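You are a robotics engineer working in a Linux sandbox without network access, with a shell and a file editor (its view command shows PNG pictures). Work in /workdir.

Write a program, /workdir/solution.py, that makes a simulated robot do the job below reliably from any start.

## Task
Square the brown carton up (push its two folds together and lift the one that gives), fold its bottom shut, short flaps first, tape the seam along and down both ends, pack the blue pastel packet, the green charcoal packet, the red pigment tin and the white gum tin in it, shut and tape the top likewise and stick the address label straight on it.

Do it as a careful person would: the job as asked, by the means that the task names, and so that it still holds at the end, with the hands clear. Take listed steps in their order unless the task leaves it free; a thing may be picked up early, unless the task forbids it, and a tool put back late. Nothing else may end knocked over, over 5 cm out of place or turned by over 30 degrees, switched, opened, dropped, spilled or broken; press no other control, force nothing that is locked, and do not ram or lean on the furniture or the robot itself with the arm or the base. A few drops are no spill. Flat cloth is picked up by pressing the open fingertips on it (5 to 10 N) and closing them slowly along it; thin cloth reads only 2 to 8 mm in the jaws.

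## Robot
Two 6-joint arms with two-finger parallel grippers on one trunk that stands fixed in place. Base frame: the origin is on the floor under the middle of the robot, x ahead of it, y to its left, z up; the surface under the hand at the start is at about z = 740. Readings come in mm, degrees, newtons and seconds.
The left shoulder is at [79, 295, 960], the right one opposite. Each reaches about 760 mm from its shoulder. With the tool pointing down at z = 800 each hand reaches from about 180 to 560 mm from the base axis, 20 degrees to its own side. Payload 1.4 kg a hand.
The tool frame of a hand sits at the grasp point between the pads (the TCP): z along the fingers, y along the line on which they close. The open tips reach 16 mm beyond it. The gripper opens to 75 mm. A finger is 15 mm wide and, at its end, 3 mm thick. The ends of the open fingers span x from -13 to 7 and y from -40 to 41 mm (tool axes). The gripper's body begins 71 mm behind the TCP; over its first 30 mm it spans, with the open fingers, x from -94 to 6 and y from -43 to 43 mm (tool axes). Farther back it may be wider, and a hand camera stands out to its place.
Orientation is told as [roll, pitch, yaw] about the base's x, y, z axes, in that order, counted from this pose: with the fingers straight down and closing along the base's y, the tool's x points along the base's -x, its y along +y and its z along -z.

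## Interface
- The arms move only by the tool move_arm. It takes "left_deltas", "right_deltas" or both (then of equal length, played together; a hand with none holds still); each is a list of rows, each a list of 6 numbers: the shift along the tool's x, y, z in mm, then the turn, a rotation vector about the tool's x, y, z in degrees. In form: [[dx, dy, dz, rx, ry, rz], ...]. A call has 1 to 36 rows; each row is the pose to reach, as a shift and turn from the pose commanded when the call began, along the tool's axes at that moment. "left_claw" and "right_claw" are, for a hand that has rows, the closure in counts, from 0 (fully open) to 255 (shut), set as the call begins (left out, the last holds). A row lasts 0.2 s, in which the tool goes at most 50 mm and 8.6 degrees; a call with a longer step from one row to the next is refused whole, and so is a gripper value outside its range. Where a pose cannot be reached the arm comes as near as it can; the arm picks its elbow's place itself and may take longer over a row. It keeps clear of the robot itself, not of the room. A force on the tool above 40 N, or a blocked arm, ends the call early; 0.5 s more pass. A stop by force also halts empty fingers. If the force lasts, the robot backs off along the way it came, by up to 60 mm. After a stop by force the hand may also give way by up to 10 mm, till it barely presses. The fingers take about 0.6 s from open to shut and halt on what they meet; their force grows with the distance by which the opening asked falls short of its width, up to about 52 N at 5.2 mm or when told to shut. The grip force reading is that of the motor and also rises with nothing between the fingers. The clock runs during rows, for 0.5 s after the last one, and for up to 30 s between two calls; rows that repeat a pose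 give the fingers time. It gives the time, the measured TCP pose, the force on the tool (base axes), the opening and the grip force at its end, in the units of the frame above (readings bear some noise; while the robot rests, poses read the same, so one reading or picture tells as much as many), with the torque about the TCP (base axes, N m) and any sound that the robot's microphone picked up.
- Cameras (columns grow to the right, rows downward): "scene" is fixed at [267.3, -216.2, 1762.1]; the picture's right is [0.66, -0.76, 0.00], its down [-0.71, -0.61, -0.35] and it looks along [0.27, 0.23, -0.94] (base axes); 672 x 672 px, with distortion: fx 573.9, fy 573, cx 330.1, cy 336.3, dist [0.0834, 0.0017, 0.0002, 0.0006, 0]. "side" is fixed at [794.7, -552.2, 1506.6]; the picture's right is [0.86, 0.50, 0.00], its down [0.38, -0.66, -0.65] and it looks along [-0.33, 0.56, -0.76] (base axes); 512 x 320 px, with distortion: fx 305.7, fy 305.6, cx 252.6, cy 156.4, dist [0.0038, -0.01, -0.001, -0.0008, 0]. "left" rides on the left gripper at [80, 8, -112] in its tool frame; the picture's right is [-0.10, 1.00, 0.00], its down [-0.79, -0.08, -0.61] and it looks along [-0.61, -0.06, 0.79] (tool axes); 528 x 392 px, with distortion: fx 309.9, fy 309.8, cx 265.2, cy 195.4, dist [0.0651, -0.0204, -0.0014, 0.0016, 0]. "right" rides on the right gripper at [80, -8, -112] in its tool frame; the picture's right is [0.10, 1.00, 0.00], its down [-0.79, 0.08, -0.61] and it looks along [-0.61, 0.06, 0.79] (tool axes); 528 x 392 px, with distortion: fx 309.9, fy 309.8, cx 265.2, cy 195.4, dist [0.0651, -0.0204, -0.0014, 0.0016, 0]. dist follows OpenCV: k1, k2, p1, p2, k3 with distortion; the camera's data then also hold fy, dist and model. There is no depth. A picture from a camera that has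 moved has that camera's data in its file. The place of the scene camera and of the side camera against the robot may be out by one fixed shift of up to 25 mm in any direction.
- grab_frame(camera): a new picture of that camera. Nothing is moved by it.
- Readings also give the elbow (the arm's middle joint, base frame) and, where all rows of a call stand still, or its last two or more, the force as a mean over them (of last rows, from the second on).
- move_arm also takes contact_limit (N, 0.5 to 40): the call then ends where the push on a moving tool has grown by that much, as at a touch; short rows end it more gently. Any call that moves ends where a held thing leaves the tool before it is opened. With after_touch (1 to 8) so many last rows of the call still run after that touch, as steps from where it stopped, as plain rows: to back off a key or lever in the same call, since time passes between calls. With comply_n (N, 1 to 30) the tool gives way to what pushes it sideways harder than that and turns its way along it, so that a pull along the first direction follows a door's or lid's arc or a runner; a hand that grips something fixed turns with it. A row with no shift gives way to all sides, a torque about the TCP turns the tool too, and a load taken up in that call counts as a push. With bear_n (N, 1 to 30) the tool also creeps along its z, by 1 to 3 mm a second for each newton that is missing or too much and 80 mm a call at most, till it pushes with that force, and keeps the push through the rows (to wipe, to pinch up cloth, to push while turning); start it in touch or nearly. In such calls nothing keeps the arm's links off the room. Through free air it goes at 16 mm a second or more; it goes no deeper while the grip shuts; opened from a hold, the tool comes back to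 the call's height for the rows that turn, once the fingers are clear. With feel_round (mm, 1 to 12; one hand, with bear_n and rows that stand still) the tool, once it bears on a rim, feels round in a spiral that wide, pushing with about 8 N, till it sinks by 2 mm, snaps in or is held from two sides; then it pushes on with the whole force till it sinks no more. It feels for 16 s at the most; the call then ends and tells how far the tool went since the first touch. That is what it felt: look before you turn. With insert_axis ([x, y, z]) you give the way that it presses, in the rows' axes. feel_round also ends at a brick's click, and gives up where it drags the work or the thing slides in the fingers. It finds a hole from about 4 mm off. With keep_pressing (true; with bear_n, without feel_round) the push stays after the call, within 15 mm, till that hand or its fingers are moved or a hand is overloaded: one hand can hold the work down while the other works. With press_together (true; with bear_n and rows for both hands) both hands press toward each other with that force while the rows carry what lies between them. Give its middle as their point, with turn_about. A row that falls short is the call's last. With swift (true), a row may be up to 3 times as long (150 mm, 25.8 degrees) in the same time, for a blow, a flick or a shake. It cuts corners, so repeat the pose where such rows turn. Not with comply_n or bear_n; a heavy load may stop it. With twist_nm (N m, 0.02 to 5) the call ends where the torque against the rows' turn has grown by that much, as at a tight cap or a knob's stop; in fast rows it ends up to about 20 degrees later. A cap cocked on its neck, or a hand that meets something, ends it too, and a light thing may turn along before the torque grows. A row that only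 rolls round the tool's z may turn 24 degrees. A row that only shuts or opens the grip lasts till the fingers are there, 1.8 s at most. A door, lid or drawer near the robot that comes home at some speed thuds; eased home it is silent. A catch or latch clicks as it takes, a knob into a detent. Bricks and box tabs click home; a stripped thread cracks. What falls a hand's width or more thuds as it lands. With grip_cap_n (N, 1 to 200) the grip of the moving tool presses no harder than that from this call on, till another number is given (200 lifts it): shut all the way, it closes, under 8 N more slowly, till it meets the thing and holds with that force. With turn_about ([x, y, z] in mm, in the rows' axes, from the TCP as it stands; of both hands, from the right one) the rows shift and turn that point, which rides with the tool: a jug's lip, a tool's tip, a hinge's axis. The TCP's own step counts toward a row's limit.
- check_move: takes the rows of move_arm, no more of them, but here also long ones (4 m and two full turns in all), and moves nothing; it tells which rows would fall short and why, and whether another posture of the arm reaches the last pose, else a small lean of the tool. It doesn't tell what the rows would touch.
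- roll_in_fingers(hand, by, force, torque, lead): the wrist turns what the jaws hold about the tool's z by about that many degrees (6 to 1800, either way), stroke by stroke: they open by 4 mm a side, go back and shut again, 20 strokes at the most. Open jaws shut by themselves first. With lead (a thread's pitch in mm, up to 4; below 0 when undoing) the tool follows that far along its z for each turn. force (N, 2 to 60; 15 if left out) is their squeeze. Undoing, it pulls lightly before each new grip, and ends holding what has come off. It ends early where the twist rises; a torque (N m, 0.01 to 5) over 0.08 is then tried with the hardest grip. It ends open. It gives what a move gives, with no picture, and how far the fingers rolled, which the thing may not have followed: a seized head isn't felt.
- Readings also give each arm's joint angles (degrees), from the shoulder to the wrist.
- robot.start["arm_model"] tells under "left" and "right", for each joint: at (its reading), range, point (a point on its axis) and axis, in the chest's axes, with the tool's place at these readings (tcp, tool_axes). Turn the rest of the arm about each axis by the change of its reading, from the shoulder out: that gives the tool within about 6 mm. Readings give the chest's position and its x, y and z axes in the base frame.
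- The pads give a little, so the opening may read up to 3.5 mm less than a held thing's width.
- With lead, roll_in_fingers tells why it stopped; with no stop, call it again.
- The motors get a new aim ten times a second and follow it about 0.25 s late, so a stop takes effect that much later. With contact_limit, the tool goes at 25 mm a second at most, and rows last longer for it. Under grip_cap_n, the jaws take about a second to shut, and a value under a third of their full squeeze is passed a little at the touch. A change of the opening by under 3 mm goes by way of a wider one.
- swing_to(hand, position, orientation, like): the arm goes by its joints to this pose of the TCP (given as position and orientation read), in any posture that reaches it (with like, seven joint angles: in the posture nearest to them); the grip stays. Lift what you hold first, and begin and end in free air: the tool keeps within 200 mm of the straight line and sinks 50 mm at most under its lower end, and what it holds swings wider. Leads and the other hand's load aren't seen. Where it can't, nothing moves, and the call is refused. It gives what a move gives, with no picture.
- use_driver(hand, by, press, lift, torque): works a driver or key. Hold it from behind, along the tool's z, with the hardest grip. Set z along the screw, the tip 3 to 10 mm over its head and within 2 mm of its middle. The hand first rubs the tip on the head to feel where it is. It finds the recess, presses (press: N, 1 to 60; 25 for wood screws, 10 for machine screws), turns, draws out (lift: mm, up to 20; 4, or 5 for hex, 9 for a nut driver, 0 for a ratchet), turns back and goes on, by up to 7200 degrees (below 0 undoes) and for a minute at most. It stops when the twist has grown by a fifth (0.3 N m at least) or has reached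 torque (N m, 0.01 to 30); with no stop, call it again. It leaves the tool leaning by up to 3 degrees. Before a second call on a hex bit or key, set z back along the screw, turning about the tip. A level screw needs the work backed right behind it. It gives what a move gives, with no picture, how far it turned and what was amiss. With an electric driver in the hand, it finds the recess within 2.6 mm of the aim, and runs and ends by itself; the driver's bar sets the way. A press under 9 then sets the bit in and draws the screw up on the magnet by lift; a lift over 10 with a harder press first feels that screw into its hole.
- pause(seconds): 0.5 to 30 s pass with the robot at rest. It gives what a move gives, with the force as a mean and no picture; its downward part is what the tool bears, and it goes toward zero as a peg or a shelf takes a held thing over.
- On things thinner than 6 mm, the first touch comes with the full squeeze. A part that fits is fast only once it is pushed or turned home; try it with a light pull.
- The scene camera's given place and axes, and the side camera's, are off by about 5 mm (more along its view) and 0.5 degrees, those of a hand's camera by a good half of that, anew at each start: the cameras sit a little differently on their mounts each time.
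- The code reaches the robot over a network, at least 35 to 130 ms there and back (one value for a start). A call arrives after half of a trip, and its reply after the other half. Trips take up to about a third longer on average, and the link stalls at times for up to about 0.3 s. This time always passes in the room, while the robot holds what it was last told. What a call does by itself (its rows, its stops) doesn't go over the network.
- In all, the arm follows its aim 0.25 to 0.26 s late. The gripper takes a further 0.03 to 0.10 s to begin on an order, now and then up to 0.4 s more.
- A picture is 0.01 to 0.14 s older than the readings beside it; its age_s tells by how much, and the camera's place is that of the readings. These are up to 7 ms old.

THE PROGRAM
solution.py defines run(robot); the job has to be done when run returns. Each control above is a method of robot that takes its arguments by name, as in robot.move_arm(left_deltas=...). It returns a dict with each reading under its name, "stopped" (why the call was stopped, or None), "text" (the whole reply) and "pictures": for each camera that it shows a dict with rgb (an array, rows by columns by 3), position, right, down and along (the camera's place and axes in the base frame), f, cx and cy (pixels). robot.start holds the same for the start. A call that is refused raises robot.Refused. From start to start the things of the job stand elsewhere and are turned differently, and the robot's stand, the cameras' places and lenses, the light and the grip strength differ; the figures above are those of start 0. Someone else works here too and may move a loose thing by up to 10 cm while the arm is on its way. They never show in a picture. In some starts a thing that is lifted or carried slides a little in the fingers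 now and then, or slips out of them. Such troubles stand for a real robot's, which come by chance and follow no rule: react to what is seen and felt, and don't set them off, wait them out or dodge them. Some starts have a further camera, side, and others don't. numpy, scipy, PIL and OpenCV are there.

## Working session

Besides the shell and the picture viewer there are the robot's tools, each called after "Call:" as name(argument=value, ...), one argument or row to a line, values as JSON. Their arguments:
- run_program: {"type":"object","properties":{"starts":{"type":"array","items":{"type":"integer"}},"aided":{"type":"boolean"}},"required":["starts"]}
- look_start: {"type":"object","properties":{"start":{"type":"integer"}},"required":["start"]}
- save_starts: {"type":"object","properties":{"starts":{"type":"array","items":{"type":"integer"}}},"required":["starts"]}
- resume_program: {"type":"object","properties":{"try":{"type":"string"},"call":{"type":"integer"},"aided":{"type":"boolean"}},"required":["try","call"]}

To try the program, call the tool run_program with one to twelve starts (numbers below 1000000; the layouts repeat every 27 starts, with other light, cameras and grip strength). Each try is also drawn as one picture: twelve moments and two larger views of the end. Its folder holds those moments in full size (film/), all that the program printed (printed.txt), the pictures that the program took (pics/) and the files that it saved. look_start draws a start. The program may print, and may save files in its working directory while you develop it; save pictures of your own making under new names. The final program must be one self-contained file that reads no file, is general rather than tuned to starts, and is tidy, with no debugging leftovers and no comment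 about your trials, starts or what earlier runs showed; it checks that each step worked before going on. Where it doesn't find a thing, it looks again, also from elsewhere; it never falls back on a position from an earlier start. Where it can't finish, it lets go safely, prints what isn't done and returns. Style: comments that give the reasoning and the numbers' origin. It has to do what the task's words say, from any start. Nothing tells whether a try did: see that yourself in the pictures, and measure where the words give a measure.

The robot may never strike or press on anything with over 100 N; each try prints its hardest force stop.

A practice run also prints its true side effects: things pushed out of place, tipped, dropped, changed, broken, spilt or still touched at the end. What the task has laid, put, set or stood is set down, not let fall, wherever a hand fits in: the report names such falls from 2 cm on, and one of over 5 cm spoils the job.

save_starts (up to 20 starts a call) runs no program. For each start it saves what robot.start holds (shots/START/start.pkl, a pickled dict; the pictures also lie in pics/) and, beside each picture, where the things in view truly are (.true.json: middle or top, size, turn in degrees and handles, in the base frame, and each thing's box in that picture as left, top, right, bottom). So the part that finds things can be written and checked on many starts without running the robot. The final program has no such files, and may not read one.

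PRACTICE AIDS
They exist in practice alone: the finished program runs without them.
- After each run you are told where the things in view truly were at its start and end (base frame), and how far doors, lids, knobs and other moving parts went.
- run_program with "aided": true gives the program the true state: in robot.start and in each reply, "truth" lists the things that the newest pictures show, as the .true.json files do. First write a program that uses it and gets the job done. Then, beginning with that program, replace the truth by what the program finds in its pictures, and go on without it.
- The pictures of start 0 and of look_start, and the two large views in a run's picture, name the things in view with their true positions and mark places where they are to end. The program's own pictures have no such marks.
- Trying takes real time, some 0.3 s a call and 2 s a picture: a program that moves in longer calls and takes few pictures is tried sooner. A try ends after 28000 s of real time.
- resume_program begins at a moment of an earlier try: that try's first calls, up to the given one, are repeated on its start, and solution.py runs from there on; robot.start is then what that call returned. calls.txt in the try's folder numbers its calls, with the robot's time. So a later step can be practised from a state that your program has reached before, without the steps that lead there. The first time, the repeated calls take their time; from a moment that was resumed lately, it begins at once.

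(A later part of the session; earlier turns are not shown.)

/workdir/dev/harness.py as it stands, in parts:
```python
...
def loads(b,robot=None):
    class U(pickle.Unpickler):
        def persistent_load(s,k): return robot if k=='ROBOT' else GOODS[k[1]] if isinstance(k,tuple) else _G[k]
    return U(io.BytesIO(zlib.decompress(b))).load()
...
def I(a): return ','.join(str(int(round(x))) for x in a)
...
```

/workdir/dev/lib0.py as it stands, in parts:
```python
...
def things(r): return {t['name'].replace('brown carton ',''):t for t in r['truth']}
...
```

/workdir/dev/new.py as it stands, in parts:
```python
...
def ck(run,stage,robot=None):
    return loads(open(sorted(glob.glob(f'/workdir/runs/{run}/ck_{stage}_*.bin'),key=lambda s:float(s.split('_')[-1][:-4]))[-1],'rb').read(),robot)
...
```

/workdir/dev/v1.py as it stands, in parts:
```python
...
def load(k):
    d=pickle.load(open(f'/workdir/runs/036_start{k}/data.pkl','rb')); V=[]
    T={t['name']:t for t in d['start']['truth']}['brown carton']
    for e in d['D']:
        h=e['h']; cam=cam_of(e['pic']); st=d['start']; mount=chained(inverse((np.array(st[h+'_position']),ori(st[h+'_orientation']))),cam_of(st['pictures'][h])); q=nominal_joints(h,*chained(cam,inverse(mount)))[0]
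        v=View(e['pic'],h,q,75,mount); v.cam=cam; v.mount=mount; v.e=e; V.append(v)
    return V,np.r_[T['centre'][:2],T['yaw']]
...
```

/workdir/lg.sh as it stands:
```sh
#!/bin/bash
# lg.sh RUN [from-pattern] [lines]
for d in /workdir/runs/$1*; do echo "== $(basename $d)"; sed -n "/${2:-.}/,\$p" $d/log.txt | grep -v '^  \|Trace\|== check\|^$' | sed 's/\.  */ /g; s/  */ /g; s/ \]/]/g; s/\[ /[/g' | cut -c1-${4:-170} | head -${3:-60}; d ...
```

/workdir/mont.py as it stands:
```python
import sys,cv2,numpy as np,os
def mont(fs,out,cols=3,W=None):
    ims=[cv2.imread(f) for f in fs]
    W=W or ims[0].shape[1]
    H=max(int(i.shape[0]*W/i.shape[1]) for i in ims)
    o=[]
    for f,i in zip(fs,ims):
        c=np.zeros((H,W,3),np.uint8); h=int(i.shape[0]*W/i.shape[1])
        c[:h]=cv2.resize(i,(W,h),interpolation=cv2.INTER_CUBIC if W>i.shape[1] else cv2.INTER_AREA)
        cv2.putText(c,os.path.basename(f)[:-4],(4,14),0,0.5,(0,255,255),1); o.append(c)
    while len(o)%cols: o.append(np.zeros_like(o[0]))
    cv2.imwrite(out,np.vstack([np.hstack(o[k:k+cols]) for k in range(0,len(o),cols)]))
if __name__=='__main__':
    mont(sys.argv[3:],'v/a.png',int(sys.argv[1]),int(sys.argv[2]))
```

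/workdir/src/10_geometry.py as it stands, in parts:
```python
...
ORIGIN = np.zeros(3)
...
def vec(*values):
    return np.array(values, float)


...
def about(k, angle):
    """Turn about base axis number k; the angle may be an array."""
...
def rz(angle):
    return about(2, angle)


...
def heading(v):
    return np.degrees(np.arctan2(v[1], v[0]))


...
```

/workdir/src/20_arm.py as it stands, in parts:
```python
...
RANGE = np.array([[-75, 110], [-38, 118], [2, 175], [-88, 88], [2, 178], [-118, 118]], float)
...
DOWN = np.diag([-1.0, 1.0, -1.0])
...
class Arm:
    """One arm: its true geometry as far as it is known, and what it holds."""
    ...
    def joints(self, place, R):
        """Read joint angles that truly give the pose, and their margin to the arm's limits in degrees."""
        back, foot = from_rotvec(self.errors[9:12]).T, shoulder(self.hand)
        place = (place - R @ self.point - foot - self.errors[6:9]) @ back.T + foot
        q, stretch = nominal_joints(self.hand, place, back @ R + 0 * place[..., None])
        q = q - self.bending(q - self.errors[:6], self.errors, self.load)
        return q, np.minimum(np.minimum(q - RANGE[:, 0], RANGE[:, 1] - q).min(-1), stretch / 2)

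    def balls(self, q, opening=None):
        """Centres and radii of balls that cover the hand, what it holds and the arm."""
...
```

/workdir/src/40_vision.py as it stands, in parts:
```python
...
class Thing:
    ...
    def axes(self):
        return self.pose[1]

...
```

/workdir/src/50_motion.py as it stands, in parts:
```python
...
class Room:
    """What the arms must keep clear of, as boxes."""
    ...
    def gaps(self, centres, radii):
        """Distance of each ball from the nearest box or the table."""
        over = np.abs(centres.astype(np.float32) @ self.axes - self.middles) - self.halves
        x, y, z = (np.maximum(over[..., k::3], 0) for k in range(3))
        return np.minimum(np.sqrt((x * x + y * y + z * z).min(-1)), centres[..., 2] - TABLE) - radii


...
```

```bash
cd /workdir && ./lg.sh 041 . 70
```

```text
== 041_start5
227.7 > stand_up
236.0 R 358,-208,912 e -1,-2,-3 F 6,1,-2 | c 447,-168,828 hd -86 up 0,0,100 lw=90 rw=90
237.9 R 371,-203,953 e 5,3,8 F -4,0,0 | c 448,-166,836 hd -89 up -1,-10,100 bbf=-23 lw=86 rw=86
244.0 R 543,-222,989 e 8,5,7 F -1,-1,-2 | c 458,-192,880 hd -91 up 0,-100,4 bbf=12 lw=91 rw=91
246.8 R 531,-228,1027 e -4,-2,1 F 1,0,1 | c 446,-193,876 hd -91 up 0,-100,0 bbf=2 lw=90 rw=90
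246.8 > see_carton 15
254.0 fit 2 share 0.59 [460.3 -193.8 876.5] -90.7 moved [0.3 -1.5 0] [89.7 0 0 0 0 -1.7 -0 0.9 -0.2]
254.0 > carry_carton
266.4 L 458,-70,874 e -4,-4,-2 F 2,-8,-2 R 461,-316,879 e 2,5,2 F 1,6,0 | c 446,-194,876 hd -91 up 0,-100,0 bbf=2 lw=90 rw=90
270.7 L 453,93,873 e -6,-3,-3 F -2,-2,1 R 457,-155,877 e -3,5,0 F 2,8,-3 | c 442,-32,875 hd -90 up 0,-100,2 bbf=2 lw=89 rw=89
273.2 L 457,120,875 e -3,0,-2 F -1,2,1 R 459,-183,876 e -1,2,0 F -2,-2,1 | c 442,-32,875 hd -90 up 0,-100,3 bbf=2 lw=89 rw=89
273.2 > see_carton
288.8 fit 2 share 0.54 [455.9 -31.4 876.5] -89.6 moved [-4.1 0.9 0] [89.3 0 0 0 0 -5.3 1.4 5.6 2.6]
291.6 fit 3 share 0.54 [453.8 -30.6 876.5] -89.8 moved [-6.2 1.7 0] [89.3 0 0 0 0 -2.4 -0.1 1.7 0.2]
295.1 fit 4 share 0.55 [454.1 -31.3 876.5] -89.7 moved [-5.9 1 0] [89.2 0 0 0 0 -2.2 -0.1 1.8 -0]
295.1 stood | c 442,-32,874 hd -90 up 0,-100,2 bbf=2 lw=89 rw=89
295.1 > crease
307.0 L 455,104,987 e 1,1,0 F 1,-1,-3 R 454,-168,987 e 0,-3,0 F 1,1,-2 | c 442,-32,875 hd -90 up 0,-100,3 bbf=2 lw=89 rw=89
308.5 L 454,79,982 e 1,9,-3 F 1,-4,-3 R 455,-144,983 e 0,-12,-1 F 1,4,-3 | c 442,-32,875 hd -90 up 0,-100,3 bbf=2 lbf=13 lw=89 rbf=13 rw=89
310.1 L 455,50,967 e 2,4,-3 F 0,-5,-2 R 456,-121,966 e 1,-13,-4 F -2,6,-2 | c 442,-32,875 hd -90 up 0,-100,2 bbf=2 lbf=42 lw=89 rbf=37 rw=89
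311.7 L 456,34,946 e 3,3,-1 F -1,-2,-6 R 457,-104,944 e 2,-10,-2 F 0,4,-11 | c 442,-32,875 hd -90 up 0,-100,2 bbf=2 lbf=63 lw=89 rbf=63 rw=89
313.2 L 457,31,915 e 4,1,-5 F 0,0,-10 R 458,-101,917 e 3,-9,-3 F 0,1,-4 | c 442,-32,875 hd -90 up 0,-100,2 bbf=2 lbf=96 lw=89 rbf=98 rw=89
314.7 L 459,43,893 e 6,4,-3 F -1,2,-9 R 456,-109,895 e 1,-7,-1 F 0,-1,-10 | c 442,-32,875 hd -90 up 0,-100,2 bbf=2 lbf=122 lw=89 rbf=124 rw=89
316.1 L 457,62,877 e 4,6,0 F 0,3,-5 R 452,-127,876 e -3,-9,-1 F 0,-3,-3 | c 442,-32,875 hd -90 up 0,-100,2 bbf=2 lbf=151 lw=89 rbf=155 rw=89
317.6 L 448,73,867 e -6,7,-4 F 0,4,-3 R 452,-136,871 e -2,-7,0 F 0,-3,1 | c 442,-32,875 hd -90 up 0,-100,2 bbf=2 lbf=167 lw=89 rbf=166 rw=89
319.1 L 448,74,867 e -5,8,-4 F 0,3,-4 R 453,-137,870 e -2,-8,0 F 0,-2,0 | c 442,-32,875 hd -90 up 0,-100,2 bbf=2 lbf=168 lw=89 rbf=168 rw=89
328.6 L 454,36,967 e 1,-2,-4 F 0,1,3 R 456,-100,972 e 1,0,1 F 0,0,1 | c 442,-32,875 hd -90 up 0,-100,2 lbf=102 lw=89 rbf=101 rw=89
328.6 > see_carton
335.5 fit 2 share 0.61 [455.7 -30 876.5] -89.5 moved [1.5 1.2 0] [89.2 0 0 0 0 -2.4 100.6 2.8 102.9]
335.5 short | c 442,-32,874 hd -90 up 0,-100,2 lbf=102 lw=89 rbf=101 rw=89
335.5 > carry_carton
348.6 L 454,95,870 e 0,-2,0 F 1,-7,-2 R 455,-154,871 e -1,4,2 F 8,10,-4 | c 442,-31,875 hd -90 up 0,-100,2 lbf=102 lw=89 rbf=101 rw=89
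352.4 L 385,2,875 e -2,-6,6 F 7,-5,-3 R 590,-140,871 e 2,8,1 F -6,3,1 | c 468,-78,877 hd -40 up 0,-100,0 lbf=102 lw=92 rbf=101 rw=92
354.9 L 369,24,875 e 2,1,5 F -8,5,5 R 609,-161,872 e 1,3,2 F 0,-1,1 | c 468,-78,877 hd -40 up 0,-100,0 lbf=101 lw=92 rbf=101 rw=92
354.9 > see_carton
365.9 fit 2 share 0.67 [483.7 -77.7 876.5] -41.2 moved [-4.3 -7.7 0] [92.2 0 0 0 0 -0.6 98.7 0.9 101.6]
365.9 slid | c 469,-78,876 hd -40 up 0,-100,0 lbf=101 lw=92 rbf=101
365.9 > crease
377.7 L 548,-1,993 e 2,0,2 F 1,-2,-2 R 422,-155,988 e 0,-1,-3 F 2,2,-2 | c 469,-78,876 hd -40 up 0,-100,0 lbf=101 lw=92 rbf=101 rw=92
379.2 L 534,-18,990 e 3,0,-1 F -1,-4,-3 R 436,-139,990 e 0,-1,-1 F 5,6,-4 | c 470,-78,876 hd -40 up 0,-100,0 bbf=10 fbf=9 lbf=101 lw=92 rbf=101 rw=92
380.9 L 528,-25,987 e 7,5,1 F -3,-6,-5 R 446,-127,986 e 0,-2,0 F 6,7,-5 | c 470,-76,876 hd -40 up 0,-100,0 bbf=18 fbf=22 lbf=101 lw=92 rbf=101 rw=92
382.4 L 516,-37,979 e 4,4,2 F -2,-6,-7 R 456,-116,977 e 1,-1,0 F 6,7,-7 | c 470,-76,876 hd -40 up 0,-100,0 bbf=32 fbf=37 lbf=101 lw=92 rbf=101 rw=92
383.8 L 503,-52,961 e -1,-2,-4 F -2,-4,-7 R 464,-106,962 e 1,0,-3 F 4,5,-9 | c 470,-77,876 hd -40 up 0,-100,0 bbf=58 fbf=54 lbf=101 lw=92 rbf=101 rw=92
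385.3 L 493,-54,934 e -6,2,-16 F -1,-2,-7 R 469,-101,945 e 1,-1,-5 F 3,3,-9 | c 470,-78,876 hd -40 up 0,-100,0 bbf=84 fbf=72 lbf=101 lw=92 rbf=101 rw=92
386.9 L 492,-54,927 e -4,4,-7 F 1,0,-6 R 470,-100,926 e -1,-3,-8 F 1,1,-9 | c 468,-80,876 hd -40 up 0,-100,0 bbf=90 btf=-2 fbf=90 ftf=2 lbf=101 lw=92 rbf=101 rw=92
388.4 L 493,-55,927 e -4,3,-7 F 0,0,-5 R 470,-100,926 e -2,-3,-8 F 1,1,-7 | c 468,-80,876 hd -40 up 0,-100,0 bbf=90 btf=-2 fbf=90 ftf=2 lbf=101 lw=92 rbf=101 rw=92
397.6 L 536,-13,1006 e 1,0,8 F 0,0,0 R 431,-140,998 e -1,2,-1 F -3,-3,3 | c 468,-78,876 hd -40 up 0,-100,0 bbf=53 fbf=53 ftf=2 lbf=101 lw=91 rbf=101 rw=91
397.6 > see_carton
402.6 fit 2 share 0.69 [482.9 -77.6 876.5] -41.0 moved [-0.9 0.1 0] [91.6 0 0 0 0 52.2 103.3 50.8 97.1]
402.6 long | c 468,-78,876 hd -40 up 0,-100,0 bbf=53 fbf=53 lbf=101 lw=91 rbf=101 rw=91
```

```bash
cd /workdir && ls dev/e1*.py dev/e2*.py 2>/dev/null; cat dev/e17.py dev/e16.py; grep -n "def gungo" -A12 dev/*.py | head -30; grep -l snap runs/*/printed.txt
```

```text
dev/e1.py
dev/e10.py
dev/e11.py
dev/e12.py
dev/e13.py
dev/e14.py
dev/e15.py
dev/e16.py
dev/e17.py
dev/e18.py
dev/e19.py
dev/e2.py
dev/e20.py
dev/e21.py
def main(b):
    c,u=frame(b)
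    for dz in(35,30,25,20,15,10,5,0): gungo(b,-130,dz+6,68,[0,0,0],'push',n=3,pic='left' if dz in(20,0) else None)
    gungo(b,-150,0,68,[0,0,0],'away',pic='left')
def main(b):
    c,u=frame(b); f=np.cross(Z,u); h='right'; B=np.array([u,f,Z])
    b.go(h,c-180*u+100*Z,gun(u,10)); b.go(h,np.array([450,-300,990.]),gun(rz(-30)@u,0))
    b.pic('side')
    view(b,'left',c-230*u+170*Z+60*f,c-70*u+40*Z)
    view(b,'left',c-100*u+260*Z+30*f,c+0*u+50*Z)
    view(b,'left',c-60*u+200*Z+30*f,c+100*u+50*Z)
dev/tr.py:20:def gungo(b,du,dz,phi,F,tag,n=4,pic=None,df=0,cu=None):
dev/tr.py-21-    h='right'
dev/tr.py-22-    if cu is None: c,R=carton_truth(b.r); u=unit(R[:,0]*[1,1,0])
dev/tr.py-23-    else: c,u=cu
dev/tr.py-24-    f=np.cross(Z,u); B=np.array([u,f,Z])
dev/tr.py-25-    e=gun_truth(b)[0]-b.pose(h)[0] if 'red tape gun' in things(b.r) else 0
dev/tr.py-26-    b.play({h:b.path(h,[(c+du*u+dz*Z+df*f-e,gun(u,phi),np.array(F)@B)],n=n)}); heard=b.r.get('heard')
dev/tr.py-27-    if pic: b.pic(pic)
dev/tr.py-28-    p,R,w=gun_truth(b); c,_=carton_truth(b.r)
dev/tr.py-29-    print(tag,'t',b.r['time_s'],'roller',B@(p-c),'true-read',B@(p-b.pose(h)[0]),'F',B@b.Fext(h),cstate(b.r)[:50],heard)
runs/029_start6/printed.txt
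runs/032_start6/printed.txt
```

```bash
cd /workdir && cat dev/e15.py dev/e14.py; ls runs | tail -32 | tr '\n' ' '; cut -c1-150 runs/032_start6/printed.txt | head -30; for r in 026 027 028; do echo $r; cut -c1-150 runs/${r}_start6/printed.txt | head -24; done
```

```text
def main(b):
    c,u=frame(b); f=np.cross(Z,u); h='right'; B=np.array([u,f,Z])
    p,R=b.aim('left'); b.go('left',p+25*Z-30*u,R)
    cam=np.array([400,330,900.]); 
    b.go('left',np.array([330,170,950.]),R)
    z=unit(np.array([-.15,-.6,-.8])); R=tool(z,Y)
    b.goj('left',np.array([400,230,860.]),R); b.pic('left')
    def go(du,dz,phi,F,tag,n=4,pic=False,df=0):
        e=gun_truth(b)[0]-b.pose(h)[0] if 'red tape gun' in things(b.r) else 0
        b.play({h:b.path(h,[(c+du*u+dz*Z+df*f-e,gun(u,phi),F)],n=n)})
        if pic: b.pic('left')
        p,R,w=gun_truth(b); T=things(b.r)
        print(tag,'t',b.r['time_s'],'roller',B@(p-c),'true-read',B@(p-b.pose(h)[0]),'rot',w,'F',B@b.Fext(h),cstate(b.r),[T[k] for k in T if 'tape' in k and k!='red tape gun'],[l for l in b.r['text'].split('\n') if 'ound' in l or 'hear' in l])
    go(-75,65,15,-5*Z,'top4',n=6)
    go(-105,65,35,-4*Z,'top5',pic=True,n=6)
    go(-135,68,50,0*Z,'off',pic=True,n=6)
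    go(-145,45,62,0*Z,'down1',pic=True)
    go(-143,20,68,0*Z,'down2',pic=True)
    go(-138,0,68,0*Z,'down3',pic=True)
    go(-138,0,45,0*Z,'tilt1',pic=True)
    go(-146,-3,25,0*Z,'tilt2',pic=True)
    go(-152,-12,10,0*Z,'tilt3',pic=True)
    go(-175,-12,10,0*Z,'away',pic=True)
def frame(b):
    b.pic('side'); b.r['truth']=b.truth
    c,R=carton_truth(b.r); u=R[:,0].copy(); u[2]=0
    return c,unit(u)
def gun_truth(b):
    g=things(b.r)['red tape gun']; cc=np.array(g['centre']); d=unit(np.array(g['handles'][0])-cc)
    Rr=b.pose('right')[1]@RG.T
    n=Rr[:,2].copy(); n[2]=0; n=unit(n)*np.sin(np.radians(g['tilt']))+Z*np.cos(np.radians(g['tilt']))
    R=Rot.align_vectors([d,n],[unit([-93.4,-17,0]),Z],weights=[10,1])[0].as_matrix()
    return cc+R@[141.5,-50.5,0],R,rvec(Rr.T@R)
def main(b):
    c,u=frame(b); f=np.cross(Z,u); h='right'; B=np.array([u,f,Z])
    def go(du,dz,phi,F,tag,n=4,pic=False,df=0):
        e=gun_truth(b)[0]-b.pose(h)[0]
        b.play({h:b.path(h,[(c+du*u+dz*Z+df*f-e,gun(u,phi),F)],n=n)})
        p,R,w=gun_truth(b); T=things(b.r)
        print(tag,'t',b.r['time_s'],'roller',B@(p-c),'true-read',B@(p-b.pose(h)[0]),'rot',w,'F',B@b.Fext(h),cstate(b.r),[T[k] for k in T if 'tape' in k and k!='red tape gun'],[l for l in b.r['text'].split('\n') if 'ound' in l])
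        if pic: b.pic('left')
    go(160,10,-20,0*u,'near')
    go(135.5,10,-20,-1*u,'touch')
    go(135.5,10,-20,-5*u,'press')
    go(135.5,30,-20,-5*u+2*Z,'up1')
    go(135.5,52,-15,-4*u+2*Z,'up2')
    go(135.5,75,-10,-2*u+2*Z,'up3',pic=True)
    go(125,82,-10,-1*u+1*Z,'over',pic=True)
    go(105,75,-5,-1*u,'top',pic=True)
    go(105,65,-5,-1*u-5*Z,'top0',pic=True)
    go(80,65,0,-3*u-7*Z,'top1')
    go(40,65,0,-3*u-7*Z,'top2',pic=True)
    go(0,65,0,-3*u-7*Z,'top3',pic=True); b.pic('side')
025_start6 026_start6 027_start6 028_start6 029_start6 030_start6 031_start6 032_start6 033_start6 034_start6 035_start6 036_start13 036_start21 036_start6 036_start9 037_start1 037_start12 037_start18 037_start19 037_start23 037_start24 037_start5 037_start8 038_start13 038_start18 038_start24 038_start8 039_start8 040_start12 040_start23 040_start5 041_start5 [28, 38, 56, 75, 75, 81, 92, 106, 124, 134, 144, 128, 114, 104, 95, 87, 66, 44]
held t219 l[495 -38 930] e[ 6 -3 1] F[ -0 -1 -14] r[403 -64 939] e[-31 16 -1] F[-1 1 -8] c [443 -72 876] u [ 81 -58 -0] v [ -0  0 -100] bbf=89 btf=-2 
top4 t 220.8 roller [-83.5   1.6  65.3] true-read [-0.4 22.7  5.1] F [ 1.2  1.9 -5.9] c [444. -70. 876.] u [ 81. -58.  -0.] v [  -0.     rip
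top5 t 222.7 roller [-104.6   -0.6   64.8] true-read [-0.6 22.3  5.7] F [-1.4 -2.  -1.3] c [445. -70. 876.] u [ 81. -58.  -0.] v [  -0.     rip
off t 224.5 roller [-145.1   -1.2   56.3] true-read [-3.  22.4  4.2] F [-2.3 -2.5  4.3] c [445. -70. 876.] u [ 81. -58.  -0.] v [  -0.     None
down1 t 226.1 roller [-138.9   -2.    27.7] true-read [-0.2 23.8  6.3] F [-2.7 -2.   3.4] c [445. -70. 876.] u [ 81. -58.  -0.] v [  -0.     None
touch t 227.5 roller [-136.6   -4.4   30.6] true-read [-1.6 20.7  5.3] F [0.3 1.1 1. ] c [445. -70. 876.] u [ 81. -58.  -0.] v [  -0.     None
F1 t 229.0 roller [-136.3   -1.9   30.5] true-read [-2.3 20.   6.8] F [2.3 2.  0.4] c [445. -70. 876.] u [ 81. -58.  -0.] v [  -0.     None
F2 t 230.5 roller [-136.6    0.9   22.7] true-read [-3.2 22.8  5.6] F [3.8 2.5 0. ] c [445. -70. 876.] u [ 81. -58.  -0.] v [  -0.     None
F3 t 231.9 roller [-136.9   -0.3   19.3] true-read [-4.1 21.9  5.3] F [ 1.8 -1.4  1.2] c [445. -70. 876.] u [ 81. -58.  -0.] v [  -0.     rip
F4 t 233.4 roller [-136.4   -0.8   14.5] true-read [-3.9 20.7  5.1] F [ 5.6  1.9 -0.1] c [445. -70. 876.] u [ 81. -58.  -0.] v [  -0.     None
F5 t 234.9 roller [-137.2    1.1    9.4] true-read [-5.2 22.9  4. ] F [ 6.5  2.1 -0. ] c [445. -70. 876.] u [ 81. -58.  -0.] v [  -0.     rip
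F5 t 236.3 roller [-136.1   -1.1    1.5] true-read [-4.  21.6  5.8] F [ 4.3 -1.   0.8] c [446. -70. 876.] u [ 82. -58.  -0.] v [  -0.     None
phi62 t 237.8 roller [-136.     1.7    2.3] true-read [-3.1 22.2  5.4] F [ 4.3  2.2 -3. ] c [446. -70. 876.] u [ 82. -58.  -0.] v [  -0.     None
phi55 t 239.2 roller [-136.4   -1.3   -0.5] true-read [-4.  21.7  3.5] F [ 4.4  3.  -3.1] c [446. -70. 876.] u [ 82. -58.  -0.] v [  -0.     None
phi48 t 240.7 roller [-135.2    2.    -0.4] true-read [-3.7 24.6  4.6] F [ 3.5  2.  -2.7] c [446. -70. 876.] u [ 82. -58.  -0.] v [  -0.     None
phi42 t 242.2 roller [-136.7   -4.1   -1.9] true-read [-5.6 22.5  3.2] F [ 3.8  3.1 -3.6] c [446. -70. 876.] u [ 82. -58.  -0.] v [  -0.     None
phi36 t 243.7 roller [-138.6   -0.6   -2.7] true-read [-4.9 24.4  4. ] F [ 3.5  2.7 -3. ] c [446. -70. 876.] u [ 82. -58.  -0.] v [  -0.     snap
away t 245.1 roller [-167.4   -7.5  -15.9] true-read [-1.8 22.7  2.5] F [-2.8 -3.6  6.3] c [446. -70. 876.] u [ 82. -58.  -0.] v [  -0.     None
026
start t153 l[424 -35 919] e[ 8 14 -7] F[-3 -0 -9] r[460 -96 928] e[14 4 -7] F[-1 -2 -1] c [446 -75 876] u [ 80 -59 -0] v [ -0  0 -100] bbf=90 fbf=90 f
released t159 l[430 -10 981] e[ 0 -1 -3] F[-3 3 5] r[ 458 -119 991] e[ 4 3 -2] F[-0 -2 4] c [446 -68 876] u [ 81 -58 -0] v [ -0  0 -100] bbf=54 fbf=54
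UNREACHABLE right [ 475.5 -138.2  999.5] [  6.3 -33.8  87.7] [ 12.3  46.1  33.3  88.   55.8 -76.6] 103
UNREACHABLE right [ 497.6 -154.5 1005.7] [  6.3 -33.8  87.7] [  9.7  56.4  13.8  88.   55.7 -79.7] 214
UNREACHABLE right [ 519.7 -170.8 1012. ] [  6.3 -33.8  87.7] [  7.4  57.1  13.8  88.   55.7 -82.6] 223
UNREACHABLE right [ 541.8 -187.2 1018.2] [  6.3 -33.8  87.7] [  5.2  57.8  13.8  88.   55.8 -85.2] 305
{'name': 'red tape gun', 'centre': [474.0, -486.0, 769.0], 'size': [307.0, 125.0, 58.0], 'yaw': 10.0, 'tilt': 0, 'foot_top_z': [740.0, 798.0], 'handle
free t165 l[ 343  58 1014] e[1 2 5] F[-1 0 -1] r[ 438 -469 925] e[-2 1 -5] F[-0 -1 2] c [446 -68 876] u [ 81 -58 -0] v [ -0  0 -100] bbf=54 fbf=54 lbf
seam held t170 l[378 -17 928] e[-3 5 -3] F[ 3 -2 -14] c [446 -69 876] u [ 81 -58  0] v [  0  0 -100] bbf=81 fbf=91 ftf=3 lbf=98 lw=91 rbf=99
gun turned by 17.0
gun gripped 21.8 t181 r[ 431 -522 765] e[-6 6 -1] F[-1 -1 1] c [446 -69 876] u [ 81 -58  0] v [  0  0 -100] bbf=81 fbf=91 ftf=3 lbf=98 lw=91 rbf=99
{'name': 'red tape gun', 'centre': [473.0, -489.0, 883.0], 'size': [307.0, 125.0, 58.0], 'yaw': 28.0, 'tilt': 1, 'foot_top_z': [850.0, 915.0], 'handle
UNREACHABLE right [ 608.4 -185.6  916.4] [ 69.1 -68.5 -13.3] [-8.4 63.8 18.2 25.8 25.5  4.1] 19
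gun ready t192 l[378 -17 928] e[-3 4 -3] F[ 3 -2 -14] r[ 616 -185 919] e[8 0 2] F[-0 0 -2] c [446 -70 876] u [ 81 -58  0] v [  0  0 -100] bbf=82 fbf=9
{'brown carton': {'name': 'brown carton', 'centre': [396.0, -141.0, 876.0], 'size': [240.0, 101.0, 4.0], 'yaw': -36.0, 'tilt': 90, 'foot_top_z': [826.
027
dict_keys(['stopped', 'time_s', 'left_position', 'left_orientation', 'left_ft_force', 'left_moment', 'left_opening', 'left_gripper_force', 'left_joint
near t194 l[378 -17 927] e[-3 4 -3] F[ 3 -2 -14] r[ 573 -162 879] e[-5 -2 -8] F[2 2 1] c [446 -70 876] u [ 81 -58  0] v [  0  0 -100] bbf=82 fbf=91 ft
   ([651.0, -220.0, 992.0], [], None, None) [ 9.7 -2.2 -2.4]
touch t196 l[378 -17 927] e[-3 4 -3] F[ 3 -2 -14] r[ 553 -146 880] e[-5 -1 -7] F[1 3 0] c [446 -70 876] u [ 81 -58  0] v [  0  0 -100] bbf=82 fbf=91 f
   ([631.0, -204.0, 993.0], [], None, None) [ 9.1 -2.  -4.1]
press t197 l[378 -17 927] e[-3 4 -3] F[ 3 -2 -14] r[ 551 -144 880] e[-7 1 -6] F[-3 5 0] c [446 -70 876] u [ 81 -58  0] v [  0  0 -100] bbf=82 fbf=91 f
   ([631.0, -204.0, 994.0], [], None, None) [10.6 -3.7 -2.8]
up1 t199 l[378 -17 927] e[-3 4 -3] F[ 3 -2 -14] r[ 552 -142 904] e[-6 3 -2] F[-4 4 1] c [445 -70 876] u [ 81 -58  0] v [  0  0 -100] bbf=82 fbf=91 ftf
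   ([631.0, -203.0, 1017.0], [], None, None) [ 3.6 -3.  -7.8]
up2 t200 l[378 -17 927] e[-3 4 -3] F[ 3 -2 -14] r[ 552 -142 927] e[-7 4 -1] F[-2 3 -2] c [445 -70 876] u [ 81 -58  0] v [  0  0 -100] bbf=82 fbf=91 ft
   ([623.0, -196.0, 1049.0], [], None, None) [ 5.9 -2.5 -5.5]
edge t202 l[378 -17 927] e[-3 4 -3] F[ 3 -2 -14] r[ 549 -141 931] e[-6 1 -8] F[-2 4 -4] c [445 -70 876] u [ 81 -58 -0] v [  0  0 -100] bbf=82 fbf=91 f
   ([613.0, -188.0, 1061.0], [], None, None) [ 9.9 -3.4 -1.6]
top0 t203 l[378 -17 927] e[-3 4 -3] F[ 3 -2 -13] r[ 544 -149 912] e[ -2 -13 -29] F[-1 4 -4] c [445 -70 876] u [ 81 -58 -0] v [  0  0 -100] bbf=82 fbf=
   ([592.0, -177.0, 1055.0], [], None, None) [ 9.3 -3.1 -2.3]
top1 t205 l[378 -17 927] e[-3 4 -3] F[ 3 -2 -13] r[ 538 -149 908] e[ 25 -36 -33] F[-3 6 -5] c [445 -70 876] u [ 81 -58 -0] v [ -0  0 -100] bbf=82 fbf=
   ([578.0, -174.0, 1057.0], [], None, None) [12.2 -4.5 -2. ]
top2 t207 l[375 -16 928] e[-6 6 -3] F[ 3 -2 -14] r[ 528 -143 913] e[ 47 -53 -29] F[-4 8 -5] c [443 -69 879] u [ 81 -58  2] v [  2  -1 -100] bbf=82 fbf
   ([561.0, -165.0, 1065.0], [], None, None) [11.7 -5.7 -2.8]
top3 t209 l[366 -10 928] e[-15 11 -2] F[ 5 -4 -16] r[ 515 -130 924] e[ 67 -64 -17] F[-6 8 -5] c [436 -64 885] u [ 81 -58  8] v [  7  -4 -100] bbf=83 f
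   ([540.0, -150.0, 1081.0], [], None, None) [14.1 -7.5 -1.9]
time_s: 208.6
left_position: [356.8, -4.4, 940.4]
left_orientation: [5.3, -32.0, -39.9]
028
near t 194.1 roller [150.1  -5.3   0.1] true-read [ 3.7  7.7 -3.5] rot [-1.8  5.1  3.2] F [0.1 3.1 0.6] c [446. -70. 876.] u [ 81. -58.   0.] v [   0.
touch t 195.6 roller [136.2  -4.1   3.7] true-read [ 4.4  5.7 -3. ] rot [-1.7  4.5  3.3] F [-1.4  2.1 -0.2] c [446. -70. 876.] u [ 81. -58.   0.] v [ 
press t 197.0 roller [135.6  -3.6   3.7] true-read [ 7.4  4.9 -3. ] rot [-1.7  4.6  3.8] F [-5.4  2.5 -1. ] c [445. -70. 876.] u [ 81. -58.   0.] v [ 
up1 t 198.7 roller [135.9   0.3  26.3] true-read [ 8.5  6.9 -4.9] rot [-1.7  5.   4.1] F [-5.6  1.6  1.3] c [445. -70. 876.] u [ 81. -58.  -0.] v [   
up2 t 200.4 roller [126.3   2.9  64.3] true-read [ 6.5  7.3 -2.7] rot [-1.2  4.7  3.6] F [-4.   0.7 -3.2] c [445. -70. 876.] u [ 81. -58.  -0.] v [   
up3 t 202.1 roller [103.3  -1.7  78.2] true-read [ 2.8  7.3 -1.6] rot [-1.1  4.4  2.9] F [-0.1  0.3 -0.4] c [445. -70. 876.] u [ 81. -58.  -0.] v [  -
over t 203.7 roller [108.3  -0.7  81.5] true-read [ 5.5  8.1 -2.6] rot [-1.   4.5  3.6] F [-0.4  1.3 -1.9] c [445. -70. 876.] u [ 81. -58.  -0.] v [  
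top t 205.3 roller [86.6 -0.9 76. ] true-read [ 3.2 11.2  0.2] rot [-0.7  5.3  3. ] F [ 0.1  3.4 -3.5] c [445. -70. 876.] u [ 81. -58.  -0.] v [  -0. 
top0 t 207.2 roller [85.7 -3.4 64.6] true-read [ 0.1 11.9  1.2] rot [-0.6  4.9  2.6] F [ 0.3  0.2 -4.7] c [445. -71. 876.] u [ 81. -58.  -0.] v [   0.
top1 t 208.8 roller [47.6 -4.9 64.7] true-read [ 3.1 12.6  2.4] rot [-0.4  5.4  3.2] F [-1.   1.7 -9.7] c [445. -71. 876.] u [ 81. -58.  -0.] v [   0.
top2 t 210.7 roller [ 4.6 -3.1 64.2] true-read [ 2.9 15.3  1.4] rot [-0.6  5.9  3.2] F [-1.5  2.2 -9.6] c [444. -71. 876.] u [ 81. -58.  -0.] v [   0.
top3 t 212.2 roller [-34.4  -7.3  64.7] true-read [ 2.2 14.3  1.8] rot [-0.4  5.3  3.1] F [ -1.6   2.6 -10. ] c [444. -71. 876.] u [ 81. -58.  -0.] v 
```

```bash
cd /workdir && ls runs/032_start6/pics runs/028_start6/pics runs/033_start6/pics | tr '\n' ' '; cat dev/e19.py dev/e20.py dev/e21.py | cut -c1-200; python mont.py 3 440 $(ls runs/028_start6/pics/*left.png | tail -3) $(ls runs/032_start6/pics/*.png | tail -3)
```

```text
runs/028_start6/pics: 153_right.json 153_right.png 154_side.json 154_side.png 161_left.json 161_left.png 164_left.json 164_left.png 166_left.json 166_left.png 168_left.json 168_left.png 171_left.json 171_left.png 173_left.json 173_left.png 174_side.json 174_side.png  runs/032_start6/pics: 176_side.json 176_side.png 177_side.json 177_side.png 180_left.json 180_left.png 181_side.json 181_side.png 201_side.json 201_side.png 208_left.json 208_left.png  runs/033_start6/pics: 209_left.json 209_left.png 216_right.json 216_right.png 217_side.json 217_side.png 225_side.json 225_side.png 231_side.json 231_side.png 235_side.json 235_side.png def main(b):
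    put_gun(b,np.array([437,-528,766.]),rz(27)@RG)
    c,u=frame(b); f=rz(52)@X
    b.go('right',np.array([380,-400,930.]))
    flip(b,c,u,np.array([400,-70,0.]),np.cross(f,Z)); b.pic('side')
def main(b):
    h='right'; b.goj('left',np.array([300,420,1000.]),ori([0,-20,0])); b.pic(h); out=[]
    for q in np.array([[-2.2, 7.2, 90.7, -33.0, 19.2, -8.6], [-5.2, 10.2, 93.7, -36.0, 22.2, -5.6], [-19.9, -3.4, 85.8, -21.6, 53.4, -11.3], [-22.9, -6.4, 82.8, -18.6, 56.4, -8.3], [-4.8, -4.0, 64.2, 
        q0=b.des[h]; n=int(np.abs(q-q0).max()/7)+1
        b.play({h:[(q0+(q-q0)*i/n,np.zeros(3)) for i in range(1,n+1)]})
        out.append(dict(q=b.q(h),cmd=b.cmd[h],dir=b.dir[h],p=b.r[h+'_position'],o=b.r[h+'_orientation'],g=things(b.r).get('red tape gun'),F=b.F(h),op=b.r[h+'_opening']))
    pickle.dump(out,open('cal.pkl','wb'))
def low(kin,q):
    p,R=kin.fk(q); W=p+HULL[75]@R.T; C,r=arm_balls(kin,q)
    plat=np.maximum(W[:,0]-170,W[:,2]-919).min()
    return min(W[:,2].min()-830,(C[:,2]-r).min()-830,plat-25)
def line_ok(kin,a,b_): return min(low(kin,a+(b_-a)*t) for t in np.linspace(0,1,12))>0
def views(b,h,target,n,rng):
    t,C=CAM[h]; U,_,V=np.linalg.svd(C); C=U@V; R=RS
    d=np.c_[rng.uniform(-.25,.25,len(R)),rng.uniform(-.4,0,len(R)),np.ones(len(R))]@C.T; d/=np.linalg.norm(d,axis=1)[:,None]
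    dw=np.einsum('nij,nj->ni',R,d); P=target+np.c_[rng.uniform(-60,60,(len(R),2)),np.zeros(len(R))]-dw*rng.uniform(280,460,len(R))[:,None]-R@t
    q,m=margins(h,P,R); ok=(m>5)&(dw[:,2]<-.62); q=q[ok]; q=np.array([x for x in q[:700] if low(b.kin[h],x)>15])
    S=[b.des[h]]
    for i in range(n): S.append(q[np.argmax(np.min([np.linalg.norm((q-s)*[1.5,1.5,1.5,1,1,.5],axis=1) for s in S],0))])
    out=[S.pop(0)]
    while S: out.append(S.pop(int(np.argmin([np.abs(s-out[-1]).max() for s in S]))))
    return out[1:]
def jline(b,h,qb):
    qa=b.des[h]; n=int(np.abs(qb-qa).max()/4)+1
    return [(qa+(qb-qa)*k/n,np.zeros(3)) for k in range(1,n+1)]
def main(b):
    rng=np.random.default_rng(0); D=[]; start={k:v for k,v in b.robot.start.items()}
    T=things(b.r); g=T['brown carton']; target=np.array(g['centre'])+rz(g['yaw'])@[85,0,0]
    park={h:b.kin[h].solve(np.array([230,-470*SG[h],980.]),rz(-45*SG[h])@R_DOWN@rz(180))[0] for h in HANDS}; print(park)
    home={h:b.kin[h].solve(np.array([330,-200*SG[h],980.]),rz(20*SG[h])@R_DOWN@rz(180))[0] for h in HANDS}
    for h,g in(HANDS[::-1],HANDS):
        b.play({g:jline(b,g,park[g]),h:jline(b,h,home[h])})
        for q in views(b,h,target,14,rng):
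            if not line_ok(b.kin[h],b.des[h],q):
                b.play({h:jline(b,h,home[h])})
                if not line_ok(b.kin[h],b.des[h],q): print('skip'); continue
            L=jline(b,h,q); b.play({h:L+L[-1:]})
            r=b.robot.grab_frame(camera=h); D.append(dict(h=h,pic=r['pictures'][h],r={k:v for k,v in b.r.items() if k!='pictures'},g={k:v for k,v in r.items() if k!='pictures'},des=b.des[h],cmd=b.cmd[
            print(h,b.r['time_s'],q,b.q(h)-q)
        b.play({h:jline(b,h,home[h])})
    pickle.dump(dict(start=start,D=D),open('data.pkl','wb'))
```

View /workdir/v/a.png

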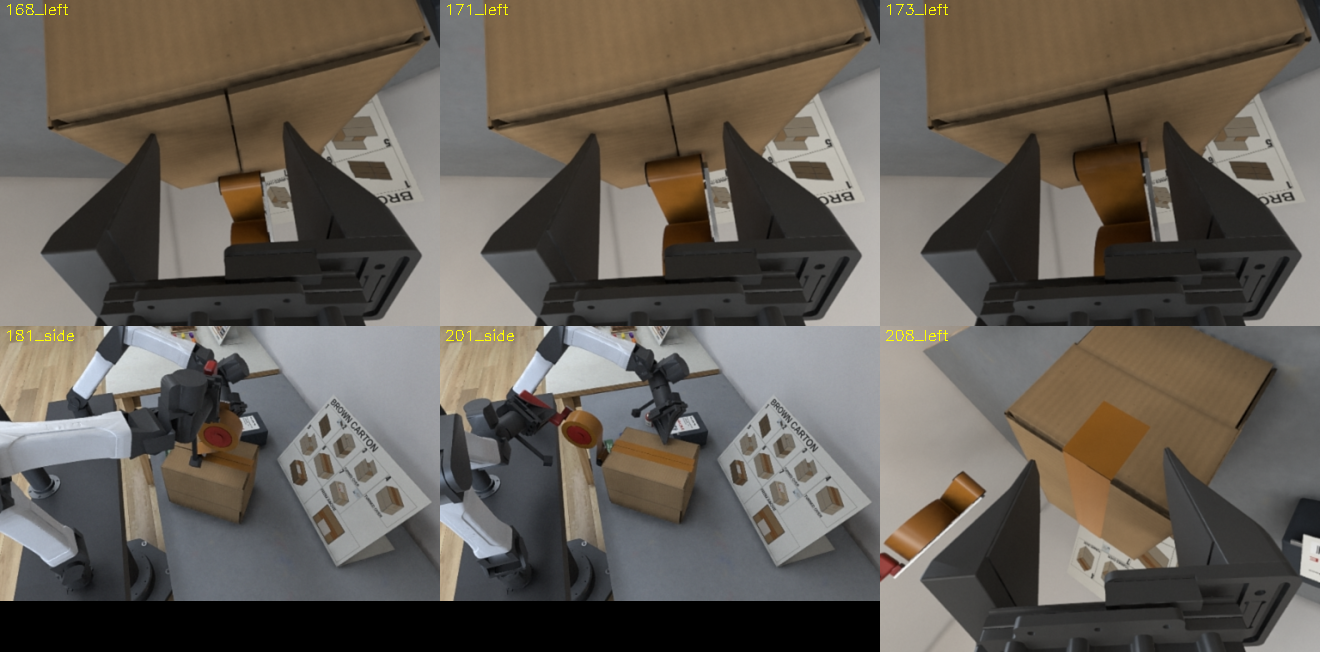

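```bash
cd /workdir && cat > dev/g1.py <<'E'
exec(open('/workdir/dev/new.py').read())
a=Arm('right'); a.point=ORIGIN
RG=about(1,-8)@np.diag([1.,-1,-1]); PG=vec(-192,33.5,-3); COM=vec(-130,48,0)
out=[]
for d in sorted(glob.glob('shots/*'),key=lambda s:int(s.split('/')[1])):
    T={t['name']:t for f in glob.glob(d+'/pics/*.true.json') for t in (lambda j:j if isinstance(j,list) else j.get('things',j.get('truth')))(json.load(open(f)))}
    g=T.get('red tape gun')
    if not g: continue
    G=vec(*g['centre'])+rz(g['yaw'])@vec(141.5,-50.5,0); com=G+rz(g['yaw'])@COM
    ys=g['yaw']+np.arange(0,70); m=np.min([a.joints(com+rz(ys)@(PG-COM)+u*Z,rz(ys)@RG)[1] for u in(0,60)],0)
    m2=a.joints(G+rz(g['yaw'])@PG,rz(g['yaw'])@DOWN)[1]
    out.append('%s:(%s)y%d t%d m%d'%(d[6:],I(g['centre'][:2]),g['yaw'],np.argmax(m>3) if (m>3).any() else -1,m2))
print(' | '.join(out))
E
python dev/g1.py
```

```text
7:(424,-486)y10 t12 m45 | 31:(424,-536)y10 t7 m39 | 36:(474,-586)y10 t8 m11
```

```bash
cd /workdir && ls shots | wc -l; ls shots/7/pics; python - <<'E'
import json,glob
for d in sorted(glob.glob('/workdir/runs/037*'))+sorted(glob.glob('/workdir/runs/038*')): pass
j=json.load(open(glob.glob('/workdir/shots/3/pics/*scene.true.json')[0])); print(type(j), [t['name'] for t in (j if isinstance(j,list) else j.get('things'))])
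E
cat > dev/g2.py <<'E'
exec(open('/workdir/dev/new.py').read())
a=Arm('right'); a.point=ORIGIN
RG=about(1,-8)@np.diag([1.,-1,-1]); PG=vec(-192,33.5,-3); COM=vec(-130,48,0)
S={k:loads(open(f'dev/sc{k}.bin','rb').read()) for k in(1,5,8,12,18,23)}
S.update({k:ck(f'038_start{k}','survey') for k in(13,24)})
for k,s in S.items():
    g=s.things['gun']; G=g.place; yaw=heading(g.axes[:,0]); com=G+rz(yaw)@COM
    ys=yaw+np.arange(0,70); m=np.min([a.joints(com+rz(ys)@(PG-COM)+u*Z,rz(ys)@RG)[1] for u in(0,60)],0)
    m2=a.joints(G+rz(yaw)@PG,rz(yaw)@DOWN)[1]
    print('%s: e%d (%s)y%d t%d m%d'%(k,s.edges[0],I((G+rz(yaw)@PG)[:2]),yaw,np.argmax(m>3) if (m>3).any() else -1,m2))
E
python dev/g2.py
```

```text
40
000_left.json
000_left.png
000_left.true.json
000_right.json
000_right.png
000_right.true.json
000_scene.json
000_scene.png
000_scene.true.json
000_side.json
000_side.png
000_side.true.json
<class 'dict'> ['brown carton', 'blue pastel packet', 'brown carton inside', 'green charcoal packet', 'red pigment tin', 'white gum tin', 'address label', 'brown carton left bottom flap', 'brown carton front bottom flap', 'brown carton back bottom flap', 'brown carton left wall', 'brown carton right bottom flap', 'brown carton back wall', 'brown carton right wall', 'brown carton left top flap', 'brown carton front top flap']
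1: e300 (469,-566)y8 t16 m5
5: e368 (542,-513)y9 t25 m-15
8: e304 (471,-619)y8 t12 m-8
12: e252 (420,-611)y8 t8 m14
18: e304 (482,-660)y9 t-1 m-25
23: e264 (434,-666)y9 t5 m-8
13: e208 (373,-518)y8 t12 m44
24: e308 (490,-504)y10 t22 m10
```

```bash
cd /workdir && cat > dev/g3.py <<'E'
exec(open('/workdir/dev/new.py').read())
a=Arm('right'); PG=vec(-192,33.5,-3); a.load=(3.9,vec(60,-15,0))
ND=np.array([-Z,X,-Y]).T
K=vec((160,10,-20),(135.5,6,-20),(135.5,54,-15),(124,74,-10),(110,66,-5),(0,66,5),(-30,66,10),(-75,66,20),(-105,66,45),(-140,66,60),(-138,44,70),(-136,0,70),(-136,0,30),(-170,0,50))
for tilt in(0,8,16,25):
  RG=about(1,-tilt)@np.diag([1.,-1,-1]); a.point=RG.T@-PG
  for x,y,h in((400,-70,-38),(488,-70,-38),(488,-110,-38),(488,-70,-50)):
    s=''
    for z in(876.5,794):
        P=vec(x,y,z)+np.c_[K[:,0],0*K[:,0],K[:,1]]@rz(h).T; q,m=a.joints(P,rz(h)@about(1,-K[:,2])@ND@RG)
        c=a.balls(q,22); g=Room([]).gaps(*c).min(); j=np.c_[np.minimum(q-RANGE[:,0],RANGE[:,1]-q),m][m.argmin()].argmin()+1
        s+=' z%d m%d(k%d j%d) gap%d'%(z,m.min(),m.argmin(),j,g)
    print(tilt,x,y,h,s)
a=Arm('right'); a.point=ORIGIN
for x,y in((540,-500),(540,-670),(482,-660),(362,-670),(362,-500)):
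    s=''
    for back in(0,25):
      for roll in(0,180):
        L=np.arange(-50,51,5); m=np.min([a.joints(vec(x,y,766+u)-back*rz(9)[:,0],rz(9)@about(1,-L)@DOWN@rz(roll))[1] for u in(0,50)],0); s+=' b%d r%d: %s'%(back,roll,I(L[m>3][[0,-1]]) if (m>3).any() else '-')
    print(x,y,s)
E
python dev/g3.py
```

```text
0 400 -70 -38  z876 m11(k7 j2) gap-42 z794 m-4(k11 j4) gap-42
0 488 -70 -38  z876 m15(k11 j4) gap-42 z794 m-4(k11 j4) gap-42
0 488 -110 -38  z876 m12(k11 j4) gap-42 z794 m-12(k11 j4) gap-42
0 488 -70 -50  z876 m25(k11 j4) gap-37 z794 m10(k11 j4) gap-42
8 400 -70 -38  z876 m12(k10 j1) gap-42 z794 m7(k11 j4) gap-42
8 488 -70 -38  z876 m8(k0 j7) gap-42 z794 m5(k11 j4) gap-42
8 488 -110 -38  z876 m4(k0 j7) gap-42 z794 m-2(k11 j4) gap-42
8 488 -70 -50  z876 m29(k10 j1) gap-38 z794 m19(k11 j4) gap-42
16 400 -70 -38  z876 m11(k10 j1) gap-42 z794 m11(k10 j1) gap-42
16 488 -70 -38  z876 m-8(k0 j7) gap-42 z794 m5(k0 j7) gap-42
16 488 -110 -38  z876 m-13(k0 j7) gap-42 z794 m1(k0 j7) gap-42
16 488 -70 -50  z876 m22(k0 j7) gap-41 z794 m28(k10 j1) gap-42
25 400 -70 -38  z876 m9(k0 j7) gap-42 z794 m10(k10 j1) gap-42
25 488 -70 -38  z876 m-28(k0 j7) gap-42 z794 m-12(k0 j7) gap-42
25 488 -110 -38  z876 m-33(k0 j7) gap-42 z794 m-17(k0 j7) gap-42
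25 488 -70 -50  z876 m2(k0 j7) gap-35 z794 m19(k0 j7) gap-42
540 -500  b0 r0: 15,50 b0 r180: - b25 r0: 5,50 b25 r180: -
540 -670  b0 r0: 45,50 b0 r180: - b25 r0: 40,50 b25 r180: -
482 -660  b0 r0: 25,50 b0 r180: - b25 r0: 20,50 b25 r180: -
362 -670  b0 r0: -5,50 b0 r180: 5,50 b25 r0: -15,50 b25 r180: -5,40
362 -500  b0 r0: -30,50 b0 r180: - b25 r0: -35,50 b25 r180: -
```

```bash
cd /workdir && cat > dev/g4.py <<'E'
exec(open('/workdir/dev/new.py').read())
a=Arm('right'); PG=vec(-192,33.5,-3); a.load=(3.9,vec(60,-15,0))
ND=np.array([-Z,X,-Y]).T
K=vec((155,10,-20),(135.5,6,-20),(135.5,54,-15),(124,74,-10),(110,66,-5),(0,66,5),(-30,66,10),(-75,66,20),(-105,66,35),(-140,66,50),(-138,44,54),(-136,5,54),(-136,5,30),(-160,5,45))
GB=vec(*[(x,33.5,0,19) for x in(-280,-250,-220)],(-107,60.5,0,58))
R0=Room([]); RB=Room.ROBOT
for tilt in(0,8,16):
  RG=about(1,-tilt)@np.diag([1.,-1,-1]); a.point=RG.T@-PG; a.held=np.c_[(GB[:,:3]-PG)@RG,GB[:,3]]
  for y in(-20,-70,-120):
   s='t%d y%d'%(tilt,y)
   for x in(400,440,490):
    s+=' |%d'%x
    for h in(-40,-50,-60,-70,-80):
      M=[];G=[]
      for z in(876.5,794):
        P=vec(x,y,z)+np.c_[K[:,0],0*K[:,0],K[:,1]]@rz(h).T; q,m=a.joints(P,rz(h)@about(1,-K[:,2])@ND@RG)
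        M.append(m.min()); G.append(R0.gaps(*a.balls(q,22)).min())
      s+=' %3d/%3d'%(min(M),min(G))
   print(s)
E
python dev/g4.py
```

```text
t0 y-20 |400  14/-42  22/-42  21/-42  18/-39  10/-42 |440  14/-42  22/-42  24/-37  20/-20   5/-32 |490  15/-32  24/-20  30/ -5  23/-22  -2/-19
t0 y-70 |400   7/-42  15/-42  16/-42  15/-39   7/-16 |440   7/-42  15/-42  24/-33  20/-14  17/-18 |490   8/-34  17/-19  26/ -5  25/  1  19/-11
t0 y-120 |400   1/-42   9/-42  10/-42  10/-36   7/-11 |440   1/-42   9/-42  17/-35  18/-13  17/  6 |490   2/-28  10/-22  19/ -3  26/ 15  21/  5
t8 y-20 |400  18/-42  21/-42  24/-42  17/-39  -6/-42 |440  24/-42  26/-42  29/-34  14/-23 -10/-29 |490  16/-37  33/-22  35/ -6   8/-27 -17/-22
t8 y-70 |400  14/-42  17/-42  18/-42  17/-34  10/-17 |440  20/-42  24/-42  25/-35  26/-11  12/-22 |490  14/-35  30/-24  35/ -2  30/  0   4/-12
t8 y-120 |400   5/-42  11/-42  12/-42  12/-35   9/ -4 |440  12/-42  17/-42  20/-35  20/ -7  18/  6 |490   9/-38  24/-25  30/ -2  30/ 19  26/  3
t16 y-20 |400  17/-42  21/-42  21/-42  -3/-42 -31/-42 |440  23/-42  26/-42  23/-31  -4/-42 -32/-31 |490   1/-37  25/-21  19/ -2  -8/-28 -36/-22
t16 y-70 |400  17/-42  21/-42  21/-42  17/-23  -8/-40 |440  19/-42  26/-42  26/-28  18/ -2  -9/-27 |490  -2/-39  22/-18  32/  2  13/ -6 -13/-16
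t16 y-120 |400   8/-42  14/-42  16/-42  16/-24  13/  3 |440  13/-42  21/-42  23/-29  22/  0  13/  0 |490  -8/-42  16/-21  33/  1  27/ 21   7/ -1
```

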